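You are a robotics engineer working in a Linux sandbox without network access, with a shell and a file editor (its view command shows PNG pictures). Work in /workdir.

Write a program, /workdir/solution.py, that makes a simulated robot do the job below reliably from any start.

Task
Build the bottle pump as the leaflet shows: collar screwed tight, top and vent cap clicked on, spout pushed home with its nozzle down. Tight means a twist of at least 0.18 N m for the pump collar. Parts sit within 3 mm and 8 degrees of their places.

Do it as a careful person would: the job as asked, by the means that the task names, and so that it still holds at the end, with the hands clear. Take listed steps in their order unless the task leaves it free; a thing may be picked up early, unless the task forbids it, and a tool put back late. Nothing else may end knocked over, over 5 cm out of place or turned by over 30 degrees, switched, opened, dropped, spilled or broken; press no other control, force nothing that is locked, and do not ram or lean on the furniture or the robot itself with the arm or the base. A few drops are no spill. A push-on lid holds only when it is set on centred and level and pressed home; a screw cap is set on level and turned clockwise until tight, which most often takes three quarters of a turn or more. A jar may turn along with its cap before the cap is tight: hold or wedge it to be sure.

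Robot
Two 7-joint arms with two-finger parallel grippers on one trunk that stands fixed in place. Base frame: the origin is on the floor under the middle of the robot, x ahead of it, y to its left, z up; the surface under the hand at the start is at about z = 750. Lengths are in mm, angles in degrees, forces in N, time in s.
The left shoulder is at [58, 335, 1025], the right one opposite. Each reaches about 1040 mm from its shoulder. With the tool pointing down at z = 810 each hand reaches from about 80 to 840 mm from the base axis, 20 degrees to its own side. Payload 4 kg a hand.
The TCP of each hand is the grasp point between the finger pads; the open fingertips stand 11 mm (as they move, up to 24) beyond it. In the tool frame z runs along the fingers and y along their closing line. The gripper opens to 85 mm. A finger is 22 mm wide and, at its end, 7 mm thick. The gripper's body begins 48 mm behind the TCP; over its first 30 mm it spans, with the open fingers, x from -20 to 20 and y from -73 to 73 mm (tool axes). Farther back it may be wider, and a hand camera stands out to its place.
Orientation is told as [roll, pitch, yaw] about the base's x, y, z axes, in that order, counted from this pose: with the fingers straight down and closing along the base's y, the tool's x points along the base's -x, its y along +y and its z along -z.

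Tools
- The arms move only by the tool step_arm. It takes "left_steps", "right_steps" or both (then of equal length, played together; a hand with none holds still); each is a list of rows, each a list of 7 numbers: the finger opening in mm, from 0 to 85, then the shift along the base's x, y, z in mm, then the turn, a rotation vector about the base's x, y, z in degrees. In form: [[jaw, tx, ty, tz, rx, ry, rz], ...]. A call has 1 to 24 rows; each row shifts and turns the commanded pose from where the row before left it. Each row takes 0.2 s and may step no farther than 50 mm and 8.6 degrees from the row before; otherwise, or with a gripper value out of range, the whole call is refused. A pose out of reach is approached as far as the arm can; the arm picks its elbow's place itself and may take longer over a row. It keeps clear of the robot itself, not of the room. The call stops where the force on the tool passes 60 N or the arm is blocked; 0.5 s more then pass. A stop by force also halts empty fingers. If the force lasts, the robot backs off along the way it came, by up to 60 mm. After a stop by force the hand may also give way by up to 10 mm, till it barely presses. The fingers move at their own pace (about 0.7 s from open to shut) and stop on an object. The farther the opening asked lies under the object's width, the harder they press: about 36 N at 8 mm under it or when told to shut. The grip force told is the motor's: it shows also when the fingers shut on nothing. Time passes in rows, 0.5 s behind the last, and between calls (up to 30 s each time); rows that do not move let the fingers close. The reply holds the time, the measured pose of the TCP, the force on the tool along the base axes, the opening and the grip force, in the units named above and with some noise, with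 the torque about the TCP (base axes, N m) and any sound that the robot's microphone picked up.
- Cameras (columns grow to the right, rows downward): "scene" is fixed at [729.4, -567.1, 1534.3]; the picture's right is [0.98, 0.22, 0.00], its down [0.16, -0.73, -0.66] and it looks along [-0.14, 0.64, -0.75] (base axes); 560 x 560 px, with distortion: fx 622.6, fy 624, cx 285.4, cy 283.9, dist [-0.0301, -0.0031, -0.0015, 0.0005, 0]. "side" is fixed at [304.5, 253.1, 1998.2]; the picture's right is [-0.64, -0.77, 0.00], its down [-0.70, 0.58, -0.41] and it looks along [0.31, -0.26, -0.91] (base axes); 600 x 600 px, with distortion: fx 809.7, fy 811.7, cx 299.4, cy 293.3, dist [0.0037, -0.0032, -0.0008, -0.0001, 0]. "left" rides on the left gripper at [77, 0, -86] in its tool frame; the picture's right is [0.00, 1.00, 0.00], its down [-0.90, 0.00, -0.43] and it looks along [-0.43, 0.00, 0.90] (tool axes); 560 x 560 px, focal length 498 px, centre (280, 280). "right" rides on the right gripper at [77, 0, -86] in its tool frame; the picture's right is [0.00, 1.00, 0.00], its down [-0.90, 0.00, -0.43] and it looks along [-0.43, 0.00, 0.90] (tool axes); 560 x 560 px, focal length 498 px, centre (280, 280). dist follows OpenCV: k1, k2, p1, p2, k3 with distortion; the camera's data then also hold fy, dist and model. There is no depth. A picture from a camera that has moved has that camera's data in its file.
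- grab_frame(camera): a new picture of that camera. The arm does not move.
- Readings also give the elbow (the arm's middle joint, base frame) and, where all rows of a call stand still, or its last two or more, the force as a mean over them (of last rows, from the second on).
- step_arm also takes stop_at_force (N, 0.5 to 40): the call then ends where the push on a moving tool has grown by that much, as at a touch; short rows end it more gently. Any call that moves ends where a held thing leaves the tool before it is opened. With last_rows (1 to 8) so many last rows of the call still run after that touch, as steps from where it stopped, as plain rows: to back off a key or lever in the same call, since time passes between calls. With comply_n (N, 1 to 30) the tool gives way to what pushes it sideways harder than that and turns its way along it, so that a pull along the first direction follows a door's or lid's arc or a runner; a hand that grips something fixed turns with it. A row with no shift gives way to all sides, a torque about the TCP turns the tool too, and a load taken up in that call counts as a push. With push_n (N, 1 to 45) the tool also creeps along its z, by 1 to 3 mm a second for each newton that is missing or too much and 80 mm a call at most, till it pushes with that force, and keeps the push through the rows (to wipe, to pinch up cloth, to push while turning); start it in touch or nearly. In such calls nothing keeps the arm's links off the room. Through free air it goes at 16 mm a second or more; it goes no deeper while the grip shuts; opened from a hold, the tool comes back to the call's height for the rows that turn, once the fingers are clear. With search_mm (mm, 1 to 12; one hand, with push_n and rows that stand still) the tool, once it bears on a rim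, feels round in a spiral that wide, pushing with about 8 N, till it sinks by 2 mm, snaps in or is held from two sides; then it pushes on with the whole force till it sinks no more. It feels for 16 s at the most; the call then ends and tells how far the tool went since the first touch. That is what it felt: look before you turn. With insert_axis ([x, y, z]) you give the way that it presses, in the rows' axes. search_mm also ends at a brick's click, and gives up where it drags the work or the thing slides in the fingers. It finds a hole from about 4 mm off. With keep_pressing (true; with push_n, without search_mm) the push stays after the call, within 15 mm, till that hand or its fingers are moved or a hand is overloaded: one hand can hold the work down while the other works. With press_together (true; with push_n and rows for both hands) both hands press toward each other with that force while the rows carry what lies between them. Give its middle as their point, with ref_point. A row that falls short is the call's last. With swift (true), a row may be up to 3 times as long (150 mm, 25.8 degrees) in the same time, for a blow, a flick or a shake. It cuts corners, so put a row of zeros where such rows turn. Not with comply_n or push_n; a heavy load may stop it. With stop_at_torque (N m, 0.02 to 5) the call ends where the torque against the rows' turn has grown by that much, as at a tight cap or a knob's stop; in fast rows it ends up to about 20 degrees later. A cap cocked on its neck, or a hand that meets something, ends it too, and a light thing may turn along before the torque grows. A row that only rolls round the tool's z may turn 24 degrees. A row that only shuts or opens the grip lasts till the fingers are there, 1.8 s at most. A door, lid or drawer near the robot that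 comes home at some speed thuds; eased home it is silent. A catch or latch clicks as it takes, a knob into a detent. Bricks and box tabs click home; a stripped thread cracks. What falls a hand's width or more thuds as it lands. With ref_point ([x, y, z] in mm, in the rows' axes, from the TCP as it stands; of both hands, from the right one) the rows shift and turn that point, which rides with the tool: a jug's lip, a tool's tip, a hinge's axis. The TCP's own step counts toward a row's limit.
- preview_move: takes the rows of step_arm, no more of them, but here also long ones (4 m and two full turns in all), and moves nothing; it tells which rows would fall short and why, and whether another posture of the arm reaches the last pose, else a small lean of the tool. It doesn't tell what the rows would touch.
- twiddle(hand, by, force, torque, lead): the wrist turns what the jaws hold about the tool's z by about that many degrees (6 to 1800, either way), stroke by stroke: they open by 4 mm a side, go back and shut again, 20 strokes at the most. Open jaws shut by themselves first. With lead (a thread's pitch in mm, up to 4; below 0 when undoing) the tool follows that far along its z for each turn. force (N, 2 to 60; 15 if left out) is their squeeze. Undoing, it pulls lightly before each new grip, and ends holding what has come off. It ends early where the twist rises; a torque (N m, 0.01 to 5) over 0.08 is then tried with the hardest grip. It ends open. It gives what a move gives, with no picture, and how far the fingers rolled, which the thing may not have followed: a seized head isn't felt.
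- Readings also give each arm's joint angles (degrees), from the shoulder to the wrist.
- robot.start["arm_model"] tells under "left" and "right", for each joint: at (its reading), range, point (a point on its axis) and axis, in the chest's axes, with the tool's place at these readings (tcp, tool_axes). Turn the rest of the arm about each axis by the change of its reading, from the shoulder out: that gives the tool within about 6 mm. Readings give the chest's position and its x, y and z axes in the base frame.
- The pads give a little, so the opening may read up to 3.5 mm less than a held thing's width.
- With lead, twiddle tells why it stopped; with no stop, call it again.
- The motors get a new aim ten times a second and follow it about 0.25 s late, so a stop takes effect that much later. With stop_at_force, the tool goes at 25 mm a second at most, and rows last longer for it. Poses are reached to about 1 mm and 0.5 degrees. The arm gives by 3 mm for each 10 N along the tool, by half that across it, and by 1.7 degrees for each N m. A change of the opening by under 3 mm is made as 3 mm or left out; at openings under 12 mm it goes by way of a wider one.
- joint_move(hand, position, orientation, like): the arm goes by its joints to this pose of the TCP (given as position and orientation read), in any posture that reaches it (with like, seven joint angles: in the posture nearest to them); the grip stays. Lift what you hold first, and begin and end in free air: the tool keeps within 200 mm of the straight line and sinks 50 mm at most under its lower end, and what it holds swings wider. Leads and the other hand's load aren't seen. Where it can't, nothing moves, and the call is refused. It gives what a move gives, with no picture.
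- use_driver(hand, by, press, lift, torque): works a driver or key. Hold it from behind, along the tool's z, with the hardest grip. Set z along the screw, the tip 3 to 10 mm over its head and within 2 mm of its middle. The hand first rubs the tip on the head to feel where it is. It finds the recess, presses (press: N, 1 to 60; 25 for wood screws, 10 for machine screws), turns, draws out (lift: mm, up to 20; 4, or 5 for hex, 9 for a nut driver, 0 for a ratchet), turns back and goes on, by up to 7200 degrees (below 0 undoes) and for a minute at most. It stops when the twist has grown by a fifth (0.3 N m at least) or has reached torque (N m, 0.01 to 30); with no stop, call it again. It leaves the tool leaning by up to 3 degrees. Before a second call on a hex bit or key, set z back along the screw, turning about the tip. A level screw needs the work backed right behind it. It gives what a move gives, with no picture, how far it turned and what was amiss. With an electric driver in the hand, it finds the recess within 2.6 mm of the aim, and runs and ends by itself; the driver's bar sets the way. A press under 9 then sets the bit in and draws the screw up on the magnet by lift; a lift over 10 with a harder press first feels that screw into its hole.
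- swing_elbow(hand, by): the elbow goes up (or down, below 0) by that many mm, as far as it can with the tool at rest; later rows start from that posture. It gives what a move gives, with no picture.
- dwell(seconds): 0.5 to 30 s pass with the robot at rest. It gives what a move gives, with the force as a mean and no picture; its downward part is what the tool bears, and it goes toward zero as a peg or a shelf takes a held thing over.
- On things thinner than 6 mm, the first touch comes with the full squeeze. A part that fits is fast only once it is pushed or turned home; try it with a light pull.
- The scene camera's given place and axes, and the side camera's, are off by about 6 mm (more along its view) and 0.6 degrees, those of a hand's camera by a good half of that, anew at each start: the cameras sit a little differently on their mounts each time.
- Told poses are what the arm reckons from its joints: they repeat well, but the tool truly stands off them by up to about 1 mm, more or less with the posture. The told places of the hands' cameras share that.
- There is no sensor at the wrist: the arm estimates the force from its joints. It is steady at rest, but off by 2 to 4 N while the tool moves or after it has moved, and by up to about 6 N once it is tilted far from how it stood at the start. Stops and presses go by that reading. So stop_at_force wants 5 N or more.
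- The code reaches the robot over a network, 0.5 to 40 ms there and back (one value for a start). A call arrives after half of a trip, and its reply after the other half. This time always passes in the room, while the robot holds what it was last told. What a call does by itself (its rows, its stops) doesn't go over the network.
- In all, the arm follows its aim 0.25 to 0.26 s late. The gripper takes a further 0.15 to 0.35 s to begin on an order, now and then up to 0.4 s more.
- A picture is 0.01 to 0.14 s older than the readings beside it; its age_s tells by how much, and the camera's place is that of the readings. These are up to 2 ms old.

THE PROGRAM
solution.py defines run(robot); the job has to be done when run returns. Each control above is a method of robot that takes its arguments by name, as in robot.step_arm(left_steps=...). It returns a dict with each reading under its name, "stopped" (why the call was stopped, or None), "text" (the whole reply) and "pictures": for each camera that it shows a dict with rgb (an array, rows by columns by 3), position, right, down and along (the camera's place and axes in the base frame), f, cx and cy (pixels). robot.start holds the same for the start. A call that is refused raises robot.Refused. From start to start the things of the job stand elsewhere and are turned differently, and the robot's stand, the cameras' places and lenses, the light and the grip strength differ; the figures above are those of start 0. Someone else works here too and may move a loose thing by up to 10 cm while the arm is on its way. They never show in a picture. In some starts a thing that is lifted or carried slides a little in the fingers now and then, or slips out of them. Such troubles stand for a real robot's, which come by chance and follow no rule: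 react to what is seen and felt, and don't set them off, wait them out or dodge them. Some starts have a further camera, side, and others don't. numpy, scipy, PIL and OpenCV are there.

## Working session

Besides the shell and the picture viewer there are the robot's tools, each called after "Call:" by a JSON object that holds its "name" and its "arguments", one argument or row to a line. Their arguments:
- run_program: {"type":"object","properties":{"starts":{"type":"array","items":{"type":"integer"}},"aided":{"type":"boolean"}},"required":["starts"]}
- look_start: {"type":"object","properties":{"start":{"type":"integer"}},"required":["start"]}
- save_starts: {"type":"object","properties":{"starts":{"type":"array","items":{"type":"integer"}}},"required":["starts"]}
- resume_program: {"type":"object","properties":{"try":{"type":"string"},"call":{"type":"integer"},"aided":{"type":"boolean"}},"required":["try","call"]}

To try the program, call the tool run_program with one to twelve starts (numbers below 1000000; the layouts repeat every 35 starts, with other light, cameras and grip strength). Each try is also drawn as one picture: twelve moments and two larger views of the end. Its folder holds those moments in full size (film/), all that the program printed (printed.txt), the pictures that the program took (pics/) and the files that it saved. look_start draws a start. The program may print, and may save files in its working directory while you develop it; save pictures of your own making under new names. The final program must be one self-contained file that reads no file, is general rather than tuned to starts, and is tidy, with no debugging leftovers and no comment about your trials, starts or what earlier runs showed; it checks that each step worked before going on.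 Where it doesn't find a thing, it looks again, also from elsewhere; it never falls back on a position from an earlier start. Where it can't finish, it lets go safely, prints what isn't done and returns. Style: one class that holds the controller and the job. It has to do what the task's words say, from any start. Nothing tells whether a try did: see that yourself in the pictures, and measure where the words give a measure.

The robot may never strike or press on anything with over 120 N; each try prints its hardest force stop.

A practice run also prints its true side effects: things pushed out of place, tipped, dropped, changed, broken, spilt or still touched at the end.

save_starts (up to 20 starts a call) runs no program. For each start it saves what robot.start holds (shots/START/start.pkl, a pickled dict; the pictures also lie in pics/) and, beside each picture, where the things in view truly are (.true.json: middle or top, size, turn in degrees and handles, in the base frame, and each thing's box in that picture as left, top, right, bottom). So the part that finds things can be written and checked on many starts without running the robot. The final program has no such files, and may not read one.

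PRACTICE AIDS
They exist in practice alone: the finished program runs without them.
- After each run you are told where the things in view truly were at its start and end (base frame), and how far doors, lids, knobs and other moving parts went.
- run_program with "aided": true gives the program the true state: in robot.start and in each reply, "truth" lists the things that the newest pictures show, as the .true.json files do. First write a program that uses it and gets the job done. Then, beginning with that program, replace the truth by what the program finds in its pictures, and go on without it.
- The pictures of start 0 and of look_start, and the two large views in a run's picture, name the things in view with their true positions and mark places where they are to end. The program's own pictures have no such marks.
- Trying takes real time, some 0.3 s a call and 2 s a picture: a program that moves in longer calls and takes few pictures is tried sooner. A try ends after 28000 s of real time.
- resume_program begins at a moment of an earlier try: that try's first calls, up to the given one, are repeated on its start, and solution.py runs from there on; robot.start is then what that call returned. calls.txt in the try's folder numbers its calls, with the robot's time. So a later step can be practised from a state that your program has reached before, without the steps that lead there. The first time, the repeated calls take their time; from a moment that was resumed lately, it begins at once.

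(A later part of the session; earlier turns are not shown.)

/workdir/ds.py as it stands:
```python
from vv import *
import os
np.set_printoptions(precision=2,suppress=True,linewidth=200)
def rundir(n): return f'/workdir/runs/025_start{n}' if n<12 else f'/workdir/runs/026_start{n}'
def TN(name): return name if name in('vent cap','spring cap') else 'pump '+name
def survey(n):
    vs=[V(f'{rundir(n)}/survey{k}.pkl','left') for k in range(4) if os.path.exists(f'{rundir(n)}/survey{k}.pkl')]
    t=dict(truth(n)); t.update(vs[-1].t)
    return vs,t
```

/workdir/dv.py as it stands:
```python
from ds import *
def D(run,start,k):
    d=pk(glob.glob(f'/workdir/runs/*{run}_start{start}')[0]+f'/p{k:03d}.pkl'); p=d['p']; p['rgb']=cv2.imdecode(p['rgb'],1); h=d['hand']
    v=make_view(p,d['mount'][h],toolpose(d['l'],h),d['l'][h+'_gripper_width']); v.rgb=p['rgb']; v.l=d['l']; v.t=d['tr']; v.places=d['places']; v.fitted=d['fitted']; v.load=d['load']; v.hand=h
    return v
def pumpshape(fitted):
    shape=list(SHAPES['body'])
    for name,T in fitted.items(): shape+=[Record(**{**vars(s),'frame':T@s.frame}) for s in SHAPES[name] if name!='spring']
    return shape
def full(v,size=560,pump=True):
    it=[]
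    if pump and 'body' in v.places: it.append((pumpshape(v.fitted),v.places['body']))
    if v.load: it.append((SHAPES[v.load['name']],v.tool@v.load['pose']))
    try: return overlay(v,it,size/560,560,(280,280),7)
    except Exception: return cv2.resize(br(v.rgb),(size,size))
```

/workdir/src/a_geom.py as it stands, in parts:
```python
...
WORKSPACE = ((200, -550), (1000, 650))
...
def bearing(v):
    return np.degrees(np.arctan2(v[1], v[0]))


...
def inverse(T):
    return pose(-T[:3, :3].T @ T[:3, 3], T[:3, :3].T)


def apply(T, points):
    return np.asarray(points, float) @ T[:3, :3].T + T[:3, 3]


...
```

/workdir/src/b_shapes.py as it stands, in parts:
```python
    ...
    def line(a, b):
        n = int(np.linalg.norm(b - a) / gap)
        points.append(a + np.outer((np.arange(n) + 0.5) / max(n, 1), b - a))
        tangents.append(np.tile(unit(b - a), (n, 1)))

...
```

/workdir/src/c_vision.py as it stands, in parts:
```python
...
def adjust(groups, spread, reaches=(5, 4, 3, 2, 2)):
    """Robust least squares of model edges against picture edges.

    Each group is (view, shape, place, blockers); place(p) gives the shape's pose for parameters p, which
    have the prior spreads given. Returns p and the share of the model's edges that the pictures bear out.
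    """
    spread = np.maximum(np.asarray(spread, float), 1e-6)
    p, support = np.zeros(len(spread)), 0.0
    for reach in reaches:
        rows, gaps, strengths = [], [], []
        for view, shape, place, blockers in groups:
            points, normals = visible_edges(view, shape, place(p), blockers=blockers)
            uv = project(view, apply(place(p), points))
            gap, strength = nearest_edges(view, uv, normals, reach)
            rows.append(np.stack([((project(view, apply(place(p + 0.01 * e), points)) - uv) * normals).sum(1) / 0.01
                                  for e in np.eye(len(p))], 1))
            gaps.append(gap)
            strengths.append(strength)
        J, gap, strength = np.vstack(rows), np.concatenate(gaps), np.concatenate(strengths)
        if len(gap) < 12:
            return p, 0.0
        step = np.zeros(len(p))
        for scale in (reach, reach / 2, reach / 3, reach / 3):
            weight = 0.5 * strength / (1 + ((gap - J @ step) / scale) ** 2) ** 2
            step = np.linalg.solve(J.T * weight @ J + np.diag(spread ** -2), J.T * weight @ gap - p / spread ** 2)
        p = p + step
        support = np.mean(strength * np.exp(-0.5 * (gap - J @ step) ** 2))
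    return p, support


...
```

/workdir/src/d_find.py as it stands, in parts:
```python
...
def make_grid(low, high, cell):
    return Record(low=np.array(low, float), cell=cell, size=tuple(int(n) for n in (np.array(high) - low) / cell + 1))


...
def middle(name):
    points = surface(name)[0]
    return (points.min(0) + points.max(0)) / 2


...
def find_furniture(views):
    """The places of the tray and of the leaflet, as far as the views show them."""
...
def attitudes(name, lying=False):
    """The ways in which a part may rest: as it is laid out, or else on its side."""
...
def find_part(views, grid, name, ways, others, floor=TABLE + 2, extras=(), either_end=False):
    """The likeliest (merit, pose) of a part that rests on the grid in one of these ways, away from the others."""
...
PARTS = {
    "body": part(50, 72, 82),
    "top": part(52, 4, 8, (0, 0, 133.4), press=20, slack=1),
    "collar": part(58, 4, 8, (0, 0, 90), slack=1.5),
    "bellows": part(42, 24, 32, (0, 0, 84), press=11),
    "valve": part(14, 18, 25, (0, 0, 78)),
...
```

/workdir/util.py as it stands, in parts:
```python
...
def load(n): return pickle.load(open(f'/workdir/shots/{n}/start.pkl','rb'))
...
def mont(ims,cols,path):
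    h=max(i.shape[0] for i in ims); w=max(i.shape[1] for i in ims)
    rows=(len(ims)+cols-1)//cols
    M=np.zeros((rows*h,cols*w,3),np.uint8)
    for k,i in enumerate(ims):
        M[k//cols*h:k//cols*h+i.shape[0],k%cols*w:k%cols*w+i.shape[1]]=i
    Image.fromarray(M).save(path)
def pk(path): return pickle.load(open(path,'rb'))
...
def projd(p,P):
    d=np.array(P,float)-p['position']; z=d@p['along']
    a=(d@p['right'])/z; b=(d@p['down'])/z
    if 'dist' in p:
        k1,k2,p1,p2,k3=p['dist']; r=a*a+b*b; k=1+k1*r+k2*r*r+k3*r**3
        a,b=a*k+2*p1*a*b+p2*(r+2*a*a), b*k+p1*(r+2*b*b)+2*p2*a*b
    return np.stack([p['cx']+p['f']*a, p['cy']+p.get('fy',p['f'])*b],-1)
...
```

```bash
cd /workdir && cat util.py ev1.py | head -80; cat > evs.py <<'EOF'
from ds import *
import sys,time
cv2.setNumThreads(1)
for n in map(int,sys.argv[1:]):
    vs,t=survey(n); t0=time.process_time(); pl=find_furniture(vs); line=[]
    old=pk(f'v/places{n}.pkl')
    for k in ('tray','leaflet'):
        if k in pl and k in old: d=inverse(old[k])@pl[k]; line.append(f"{k[:2]} {np.linalg.norm(d[:2,3]):.0f}/{bearing(d[:3,0]):.0f}")
        else: line.append(f'{k} {k in pl} {k in old}')
    for name in PARTS:
        m,T=find_part(vs,make_grid(*WORKSPACE,2.5),name,attitudes(name,False),pl)
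        c=np.array(t[TN(name)]['centre']); e=c-apply(T,middle(name)); pl[name]=T
        line.append(f"{name[:3]} {m:.2f} {np.linalg.norm(e):2.0f}")
    print(n,' | '.join(line),'%.0fs'%(time.process_time()-t0),flush=True)
EOF
(./py evs.py 0 1 2 3 4 5 6 7 8 9 10 11 > v/a.txt 2>&1 &  ./py evs.py 12 13 14 15 16 17 18 19 20 21 22 23 > v/b.txt 2>&1; wait); cat v/a.txt v/b.txt
```

```text
import pickle, json, glob, numpy as np, cv2
from PIL import Image
def load(n): return pickle.load(open(f'/workdir/shots/{n}/start.pkl','rb'))
def truth(n):
    d={}
    for f in glob.glob(f'/workdir/shots/{n}/pics/*.true.json'):
        for t in json.load(open(f))['things']: d[t['name']]=t
    return d
def mont(ims,cols,path):
    h=max(i.shape[0] for i in ims); w=max(i.shape[1] for i in ims)
    rows=(len(ims)+cols-1)//cols
    M=np.zeros((rows*h,cols*w,3),np.uint8)
    for k,i in enumerate(ims):
        M[k//cols*h:k//cols*h+i.shape[0],k%cols*w:k%cols*w+i.shape[1]]=i
    Image.fromarray(M).save(path)
def pk(path): return pickle.load(open(path,'rb'))
def br(im,g=None):
    g=g or 235/np.percentile(im,99.5)
    return np.clip(im*g,0,255).astype(np.uint8)
def proj(p,P):
    d=np.array(P,float)-p['position']; z=d@p['along']
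    return np.stack([p['cx']+p['f']*(d@p['right'])/z, p['cy']+p['f']*(d@p['down'])/z],-1)
def projd(p,P):
    d=np.array(P,float)-p['position']; z=d@p['along']
    a=(d@p['right'])/z; b=(d@p['down'])/z
    if 'dist' in p:
        k1,k2,p1,p2,k3=p['dist']; r=a*a+b*b; k=1+k1*r+k2*r*r+k3*r**3
        a,b=a*k+2*p1*a*b+p2*(r+2*a*a), b*k+p1*(r+2*b*b)+2*p2*a*b
    return np.stack([p['cx']+p['f']*a, p['cy']+p.get('fy',p['f'])*b],-1)
def ortho(p,o,ex,ez,xr,zr,s=8,grid=5):
    xs=np.arange(xr[0],xr[1],1/s); zs=np.arange(zr[1],zr[0],-1/s)
    A,B=np.meshgrid(xs,zs)
    P=np.array(o,float)+A[...,None]*np.array(ex)+B[...,None]*np.array(ez)
    uv=proj(p,P).astype(np.float32)
    im=cv2.remap(br(p['rgb']),uv[...,0],uv[...,1],cv2.INTER_CUBIC).copy()
    for x in range(int(xr[0]),int(xr[1])):
        u=int((x-xr[0])*s); cv2.line(im,(u,0),(u,12 if x%5==0 else 5),(255,0,0),1)
        if x%10==0: cv2.putText(im,str(x),(u-8,26),0,0.45,(255,0,0),1)
    for z in range(int(zr[0]),int(zr[1])):
        v=int((zr[1]-z)*s); cv2.line(im,(0,v),(12 if z%5==0 else 5,v),(255,0,0),1)
        if z%10==0: cv2.putText(im,str(z),(14,v+4),0,0.45,(255,0,0),1)
    return im
from ds import *
import time,sys
cv2.setNumThreads(1)
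names=['body','top','collar','bellows','valve','vent cap','spout','spring cap','spring']
tt={n:0 for n in names+['f']}
for n in map(int,sys.argv[1:]):
    vs,t=survey(n); g=make_grid(*WORKSPACE,2.5); line=[]
    t0=time.time(); pl=find_furniture(vs); sc=pl.pop('_'); tt['f']+=time.time()-t0
    tr=t['pump kit tray']; lf=t['pump leaflet']
    line.append(f"T{sc[0]*100:.0f} {np.linalg.norm(pl['tray'][:2,3]-tr['centre'][:2]):.0f} {wrap(bearing(pl['tray'][:3,0])-tr['yaw']):.0f} L{sc[1]*100:.0f}"+(" %3.0f %3.0f"%tuple(apply(pl['leaflet'],[0,96.5,0])[:2]-lf['centre'][:2]) if 'leaflet' in pl else f" ({lf['centre'][0]-96.5})"))
    for name in names:
        t0=time.time(); r=find_part(vs,g,name,pl); tt[name]+=time.time()-t0; pl[name]=r[0][1]
        c=np.array(t[TN(name)]['centre']); e=[np.linalg.norm((apply(x[1],middle(name))-c)[:2]) for x in r]
        good=[x for x,d in zip(r,e) if d<10]; bad=[x for x,d in zip(r,e) if d>=10]
        line.append(('!' if e[0]>=10 else ' ')+(f'{good[0][0]*100:2.0f}' if good else ' -')+'/'+(f'{bad[0][0]*100:2.0f}' if bad else '- '))
    print(f'{n:2d}',' '.join(line[1:]),line[0],flush=True)
print({k:round(v,1) for k,v in tt.items()})
0 tr 4/0 | leaflet False False | bod 0.31  8 | top 0.63  7 | col 0.41  8 | bel 0.31  8 | val 0.33  8 | ven 0.39  8 | spo 0.50  7 | spr 0.22  9 | spr 0.16  8 11s
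1 tr 6/0 | le 160/-0 | bod 0.35  4 | top 0.69  5 | col 0.53  6 | bel 0.39  4 | val 0.47  4 | ven 0.56  3 | spo 0.44  5 | spr 0.58  3 | spr 0.29  3 12s
2 tr 3/0 | le 0/-0 | bod 0.31  3 | top 0.60  4 | col 0.46  5 | bel 0.32  1 | val 0.39  3 | ven 0.48  3 | spo 0.32  2 | spr 0.45  2 | spr 0.17  1 12s
3 tr 6/0 | le 0/-0 | bod 0.28 10 | top 0.59  8 | col 0.43  9 | bel 0.35 10 | val 0.27  9 | ven 0.51 10 | spo 0.43 10 | spr 0.46  9 | spr 0.19  7 14s
4 tr 4/0 | le 5/1 | bod 0.31  5 | top 0.67  4 | col 0.44  4 | bel 0.35  5 | val 0.38  5 | ven 0.53  6 | spo 0.38  4 | spr 0.56  5 | spr 0.22 10 13s
5 tr 1/0 | leaflet False False | bod 0.33  2 | top 0.71  2 | col 0.47  2 | bel 0.40  2 | val 0.50  2 | ven 0.65  2 | spo 0.42  2 | spr 0.57  2 | spr 0.19  2 14s
6 tr 5/0 | le 9/-0 | bod 0.36 10 | top 0.65 10 | col 0.48  8 | bel 0.41 11 | val 0.52 10 | ven 0.60 10 | spo 0.50  9 | spr 0.54 11 | spr 0.30 11 14s
7 tr 3/-0 | le 0/-0 | bod 0.22  8 | top 0.56  9 | col 0.36  9 | bel 0.28  8 | val 0.34  8 | ven 0.55  9 | spo 0.35  9 | spr 0.34  8 | spr 0.22  8 14s
8 tr 3/-0 | leaflet False True | bod 0.34  4 | top 0.66  4 | col 0.45  4 | bel 0.36  4 | val 0.35  5 | ven 0.48  3 | spo 0.31  4 | spr 0.31  4 | spr 0.19  8 14s
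9 tr 3/-0 | leaflet False False | bod 0.35  5 | top 0.70  4 | col 0.51  4 | bel 0.39  5 | val 0.45  5 | ven 0.49  4 | spo 0.42  5 | spr 0.38  5 | spr 0.38  8 12s
10 tr 2/-0 | le 1/-0 | bod 0.34  4 | top 0.75  4 | col 0.49  3 | bel 0.40  4 | val 0.50  4 | ven 0.64  4 | spo 0.44  4 | spr 0.49  4 | spr 0.18  5 14s
11 tr 2/-0 | le 7/-0 | bod 0.36  5 | top 0.69  6 | col 0.47  6 | bel 0.37  5 | val 0.41  5 | ven 0.59  6 | spo 0.36  7 | spr 0.43  5 | spr 0.33  6 12s
12 tr 5/0 | le 0/0 | bod 0.30  7 | top 0.50  8 | col 0.38  8 | bel 0.31  7 | val 0.33  7 | ven 0.48  7 | spo 0.31  8 | spr 0.46  6 | spr 0.21  2 13s
13 tr 3/-0 | le 0/-0 | bod 0.33  4 | top 0.58  5 | col 0.50  7 | bel 0.37  3 | val 0.36  5 | ven 0.43  4 | spo 0.44  5 | spr 0.44  4 | spr 0.17  2 11s
14 tr 3/-0 | le 0/0 | bod 0.30  6 | top 0.64  5 | col 0.49  8 | bel 0.38  7 | val 0.44  6 | ven 0.46  6 | spo 0.45  6 | spr 0.41  7 | spr 0.28  7 11s
15 tr 6/0 | le 0/0 | bod 0.36 12 | top 0.62 12 | col 0.43 11 | bel 0.35 11 | val 0.44 10 | ven 0.55 11 | spo 0.34 12 | spr 0.57 10 | spr 0.34  6 13s
16 tr 3/0 | le 44/-0 | bod 0.36  5 | top 0.68  3 | col 0.55  2 | bel 0.35  5 | val 0.46  4 | ven 0.60  5 | spo 0.35  2 | spr 0.50  5 | spr 0.26 11 12s
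17 tr 4/-0 | le 0/-0 | bod 0.31  6 | top 0.61  5 | col 0.46  6 | bel 0.31  6 | val 0.45  7 | ven 0.58  6 | spo 0.45  7 | spr 0.58  5 | spr 0.35  6 14s
18 tr 2/-0 | le 0/-0 | bod 0.35  2 | top 0.69  1 | col 0.56  2 | bel 0.40  3 | val 0.50  2 | ven 0.43  3 | spo 0.52  2 | spr 0.56  3 | spr 0.36  5 14s
19 tr 5/0 | le 0/-0 | bod 0.32  5 | top 0.65  6 | col 0.46  5 | bel 0.35  5 | val 0.49  5 | ven 0.40  5 | spo 0.46  5 | spr 0.51  5 | spr 0.30  6 14s
20 tr 6/0 | le 1/-1 | bod 0.27  6 | top 0.55  6 | col 0.44  7 | bel 0.24  7 | val 0.26  7 | ven 0.44  6 | spo 0.20  4 | spr 0.35  7 | spr 0.28  9 14s
21 tr 5/0 | le 0/0 | bod 0.21  3 | top 0.30  3 | col 0.37  4 | bel 0.22  5 | val 0.47  5 | ven 0.36  3 | spo 0.27  4 | spr 0.42  4 | spr 0.38  6 14s
22 tr 4/-0 | le 0/0 | bod 0.29 10 | top 0.63 10 | col 0.45 11 | bel 0.37  9 | val 0.34  9 | ven 0.32 10 | spo 0.47 11 | spr 0.43 10 | spr 0.18  5 14s
23 tr 2/0 | le 0/0 | bod 0.34  1 | top 0.60  3 | col 0.47  0 | bel 0.36  1 | val 0.40  1 | ven 0.49  1 | spo 0.49  1 | spr 0.33  1 | spr 0.24  4 12s
```

```bash
cd /workdir && grep -h -B2 -e ' down ' runs/03[01]_start*/log.txt | grep -e down -e stop | sed 's/ \+/ /g' | cut -c1-150 | head -120; grep -h -e ' seat ' runs/03[01]_start*/log.txt | sed 's/ \+/ /g' | cut -c1-130; grep -h -B3 'left the' runs/031_start4/log.txt | head
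```

```text
[113 p19 136s] stop stopped in row 8 (left hand): the force on the tool changed by as much as was asked; the commanded pose now li
[113 p19 136s] down vent cap gap -0.6 snap [-0.2 -2. 0.7]
[170 p25 191s] stop stopped in row 10 (left hand): the force on the tool changed by as much as was asked; the commanded pose now l
[170 p25 191s] down valve gap -0.1 [-0.3 -2. 0.5]
[219 p33 236s] stop stopped in row 16 (left hand): the force on the tool changed by as much as was asked; the commanded pose now l
[219 p33 236s] down spring gap -0.8 [-1.5 -1.8 0.5]
[247 p37 259s] stop stopped in row 7 (left hand): the force on the tool changed by as much as was asked; the commanded pose now li
[247 p37 259s] down spring cap gap 0.1 [ 0.2 -0.7 0.5]
[275 p41 287s] stop stopped in row 17 (left hand): the force on the tool changed by as much as was asked; the commanded pose now l
[275 p41 287s] down bellows gap 7.1 [ 0.6 -1.2 -1.5]
[286 p42 299s] stop stopped in row 19 (left hand): the force on the tool changed by as much as was asked; the commanded pose now l
[286 p42 299s] down bellows gap -0.6 [ 0.1 -1.5 1.1]
[318 p46 332s] stop stopped in row 22 (right hand): the force on the tool changed by as much as was asked; the commanded pose now 
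[318 p46 332s] down collar gap -0.1 [ 0.2 -1. 2.1]
[454 p52 551s] stop stopped in row 10 (left hand): the force on the tool changed by as much as was asked; the commanded pose now l
[454 p52 551s] down top gap -0.7 snap [-0.5 -0.6 -1. ]
[108 p19 126s] stop stopped in row 8 (left hand): the force on the tool changed by as much as was asked; the commanded pose now li
[108 p19 126s] down vent cap gap -1.6 snap [ 0.8 -0.4 -1.9]
[163 p25 180s] stop stopped in row 10 (left hand): the force on the tool changed by as much as was asked; the commanded pose now l
[163 p25 180s] down valve gap -0.3 [-2. -0.5 2.5]
[193 p29 209s] stop stopped in row 15 (left hand): the force on the tool changed by as much as was asked; the commanded pose now l
[193 p29 209s] down spring gap -0.1 [-1.1 -0.6 1. ]
[223 p33 239s] stop stopped in row 7 (left hand): the force on the tool changed by as much as was asked; the commanded pose now li
[223 p33 239s] down spring cap gap 0.4 [-1.3 1.3 1.2]
[253 p37 269s] stop stopped in row 16 (left hand): the force on the tool changed by as much as was asked; the commanded pose now l
[253 p37 269s] down bellows gap 7.0 [-0.1 1.1 1.6]
[263 p38 281s] stop stopped in row 17 (left hand): the force on the tool changed by as much as was asked; the commanded pose now l
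[263 p38 281s] down bellows gap 6.0 [-0.2 0.1 2. ]
[274 p39 293s] stop stopped in row 16 (left hand): the force on the tool changed by as much as was asked; the commanded pose now l
[274 p39 293s] down bellows gap 7.2 [-0.5 -0.8 2. ]
[285 p40 305s] stop stopped in row 19 (left hand): the force on the tool changed by as much as was asked; the commanded pose now l
[285 p40 305s] down bellows gap -1.1 [-1.4 -0.4 0.1]
[316 p44 339s] stop stopped in row 22 (right hand): the force on the tool changed by as much as was asked; the commanded pose now 
[316 p44 339s] down collar gap 0.1 [-0.7 -1.5 -0.6]
[454 p50 572s] stop stopped in row 10 (right hand): the force on the tool changed by as much as was asked; the commanded pose now 
[454 p50 572s] down top gap -2.4 snap [-1.7 -0.8 -1. ]
[112 p19 127s] stop stopped in row 8 (left hand): the force on the tool changed by as much as was asked; the commanded pose now li
[112 p19 127s] down vent cap gap -1.1 snap [ 0.9 -0.7 -0.4]
[170 p25 185s] stop stopped in row 10 (left hand): the force on the tool changed by as much as was asked; the commanded pose now l
[170 p25 185s] down valve gap -0.2 [ 0.1 0.3 -0.1]
[201 p29 214s] stop stopped in row 11 (left hand): the force on the tool changed by as much as was asked; the commanded pose now l
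[201 p29 214s] down spring gap 10.8 [-1. 1.6 1.1]
[212 p30 224s] stop stopped in row 12 (left hand): the force on the tool changed by as much as was asked; the commanded pose now l
[212 p30 224s] down spring gap 10.4 [0.3 1.2 1.7]
[223 p31 235s] stop stopped in row 12 (left hand): the force on the tool changed by as much as was asked; the commanded pose now l
[223 p31 235s] down spring gap 9.6 [1. 1.3 2.1]
[233 p32 245s] stop stopped in row 16 (left hand): the force on the tool changed by as much as was asked; the commanded pose now l
[233 p32 245s] down spring gap -0.5 [0.6 0.1 2.2]
[264 p36 273s] stop stopped in row 7 (left hand): the force on the tool changed by as much as was asked; the commanded pose now li
[264 p36 273s] down spring cap gap 0.3 [-0.3 -0.6 1.2]
[347 p52 346s] stop stopped in row 20 (left hand): the force on the tool changed by as much as was asked; the commanded pose now l
[347 p52 346s] down bellows gap -0.7 [-0.3 1.2 2. ]
[380 p56 382s] stop stopped in row 22 (right hand): the force on the tool changed by as much as was asked; the commanded pose now 
[380 p56 382s] down collar gap -0.3 [-0.9 -0.7 0.9]
[522 p62 617s] stop stopped in row 10 (right hand): the force on the tool changed by as much as was asked; the commanded pose now 
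[522 p62 617s] down top gap 1.2 snap [-0.8 -0.8 -1.3]
[114 p19 131s] stop stopped in row 7 (left hand): the force on the tool changed by as much as was asked; the commanded pose now li
[114 p19 131s] down vent cap gap 2.5 snap [ 0.4 -1.1 1.5]
[118 p20 140s] seat vent cap 0.90 [-0.1 0.5 -0.2] 1 err [ 1.1 0.4 -0. ] tilt 1/0
[175 p26 195s] seat valve 0.74 [1.4 0. 1.6] 0 err [ 1.4 -0.2 1.8] tilt 0/0
[224 p34 240s] seat spring 0.70 [ 1. 0.4 -2.6] 1 err [-0.5 1.1 -2.4] tilt 1/0
[252 p38 264s] seat spring cap 0.86 [ 1. -0.5 1. ] 0 err [ 1.2 -0.4 1.2] tilt 0/0
[291 p43 303s] seat bellows 0.64 [ 1.1 -0.7 1.3] 0 err [ 1.6 -0.9 1.3] tilt 0/0
[323 p47 335s] seat collar 0.73 [-0. -0. -0.4] 0 err [-0.7 -0.1 -0.2] tilt 0/0
[459 p53 555s] seat top 0.80 [-0.1 -0.1 -0.9] 0 err [ 0.6 0.1 -1.3] tilt 0/0
[113 p20 131s] seat vent cap 0.83 [-0.4 0.3 -0.4] 1 err [ 0.4 1.2 -0.2] tilt 1/0
[168 p26 185s] seat valve 0.68 [ 0.3 -1. 1.1] 1 err [1.2 0.1 1.3] tilt 1/0
[198 p30 213s] seat spring 0.65 [-0.8 -0.8 1. ] 1 err [0.1 0.8 1.2] tilt 1/0
[228 p34 243s] seat spring cap 0.80 [-0.1 -0.4 -0.3] 0 err [ 0.6 -0.2 -0.1] tilt 0/0
[290 p41 309s] seat bellows 0.54 [ 1.3 -0.1 1.3] 0 err [ 0.8 -0.4 1.4] tilt 0/0
[321 p45 343s] seat collar 0.67 [-0.1 -0. -0.2] 0 err [-1.1 -0.4 -0. ] tilt 0/0
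[459 p51 576s] seat top 0.74 [-0.5 -0.3 -1.4] 0 err [-1.2 -0.6 -1.8] tilt 0/0
[117 p20 131s] seat vent cap 0.81 [-0.4 0.3 -0.2] 1 err [ 0.6 1. -0. ] tilt 1/0
[175 p26 190s] seat valve 0.65 [ 1.2 -0.8 1.8] 1 err [ 0.8 -0.1 2. ] tilt 1/0
[238 p33 250s] seat spring 0.63 [ 1. -0.1 7. ] 1 err [0.2 0.4 7.2] tilt 1/0
[269 p37 278s] seat spring cap 0.82 [ 0.9 -0.2 0.8] 0 err [-0.1 0.1 1. ] tilt 0/0
[352 p53 350s] seat bellows 0.55 [ 1. -0.6 1.2] 0 err [0.5 0.4 1.3] tilt 0/0
[385 p57 386s] seat collar 0.69 [-0.2 0.2 -0.4] 0 err [-0.7 -0.6 -0.2] tilt 0/0
[527 p63 622s] seat top 0.74 [-1.2 -0.4 -1.6] 0 err [-1.7 -0.7 -2. ] tilt 0/0
[94 p17 102s] choose left cost 4.2 gap 4.8 yaw 105 tilt 8
[99 p17 111s] grip vent cap 16.00 22.70 short 0.3
[101 p17 112s] choose left cost 0.7 gap 5.6 yaw 90 tilt 8
[103 p17 115s]    stop stopped in row 12 (left hand): the held thing left the tool; the commanded pose is now the measured one
[103 p17 115s]    heard thud
[103 p17 115s] TROUBLE the vent cap has left the fingers
```

```bash
cd /workdir && ls shots | tr '\n' ' '; python3 - <<'EOF'
import json,glob
f=glob.glob('/workdir/shots/3/pics/*scene.true.json')[0]
d=json.load(open(f)); print([k for k in d]); print([t['name'] for t in d['things']])
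EOF
cat bench2.py | head -50
```

```text
0 1 10 11 12 13 14 15 16 17 18 19 2 20 21 22 23 24 3 4 5 6 7 8 9 ['time_s', 'things']
['pump body', 'pump valve', 'pump spring', 'spring cap', 'pump bellows', 'pump spout', 'vent cap', 'pump collar', 'pump top', 'pump kit tray']
from dv import *
import re,sys,time
cv2.setNumThreads(1)
def loads(pats,key='load'):
    for pat in pats:
      for d in sorted(glob.glob(f'/workdir/runs/{pat}')):
        run,st=re.search(r'(\d+)_start(\d+)',d).groups(); seen={}
        for l in open(d+'/log.txt'):
            m=re.match(r'\[\d+ p(\d+) \d+s\] '+key+r' (.*?) [\d.]+ \[',l)
            if m and seen.setdefault(m[2],0)<1: seen[m[2]]+=1; yield run,int(st),int(m[1]),m[2]
def inhand(view,name,held,wide,spread):
    axes=view.tool[:3,:3]; tips=(inverse(held)@pose(Z*fingertip(PARTS[name].width)))[:3,3]
    found=[]
    for spin in ([pose(R=turn(Z*s)) for s in range(0,360,60)] if name=='spring' else [pose()]):
        piv=apply(inverse(spin),tips)
        T=hunt([view],SHAPES[name],view.tool@held@spin,wide,axes,piv)
        found.append(fit([view],SHAPES[name],T,spread,axes,piv))
    return max(found,key=lambda p:p[1])
if __name__=='__main__':
  rng=np.random.default_rng(0); rows=[]
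  for run,st,k,name in loads(sys.argv[1:]):
    v=D(run,st,k); held=v.load['pose']; c=np.array(v.t[TN(name)]['centre']); s=f'{name:10s} {run}/{st} '
    e=lambda T: v.tool[:3,:3].T@(apply(T,middle(name))-c)
    s+='prior %s |'%e(v.tool@held).round(1)
    for dz in (0,-6):
      for wide,spread in (([1.5,1,5,1,4,1],[2,1,3,1.5,2,1.5]),):
        T,su=inhand(v,name,shifted(held,Z*dz),wide,spread); s+=' %s t%.0f/%d %.2f |'%(e(T).round(1),angle(T[:3,2],Z),v.t[TN(name)]['tilt'],su)
    rows.append(s)
  print('\n'.join(rows))
```

```bash
cd /workdir && cat > t.py <<'EOF'
from ds import *
ims=[]
for n in range(0,24):
    s=load(n); p=s['pictures']['scene']
    xs=np.arange(100,1300,5); ys=np.arange(800,-800,-5); A,B=np.meshgrid(xs,ys)
    uv=projd(p,np.dstack([A,B,np.full(A.shape,750)])).astype(np.float32)
    im=cv2.remap(br(p['rgb']),uv[...,0],uv[...,1],cv2.INTER_LINEAR).copy()
    for x in (300,400): cv2.line(im,((x-100)//5,0),((x-100)//5,400),(255,0,0),1)
    cv2.putText(im,str(n),(200,20),0,0.6,(255,255,0),2)
    ims.append(im)
mont(ims,8,'v/edge.png')
EOF
./py t.py
```

```text
(no output)
```

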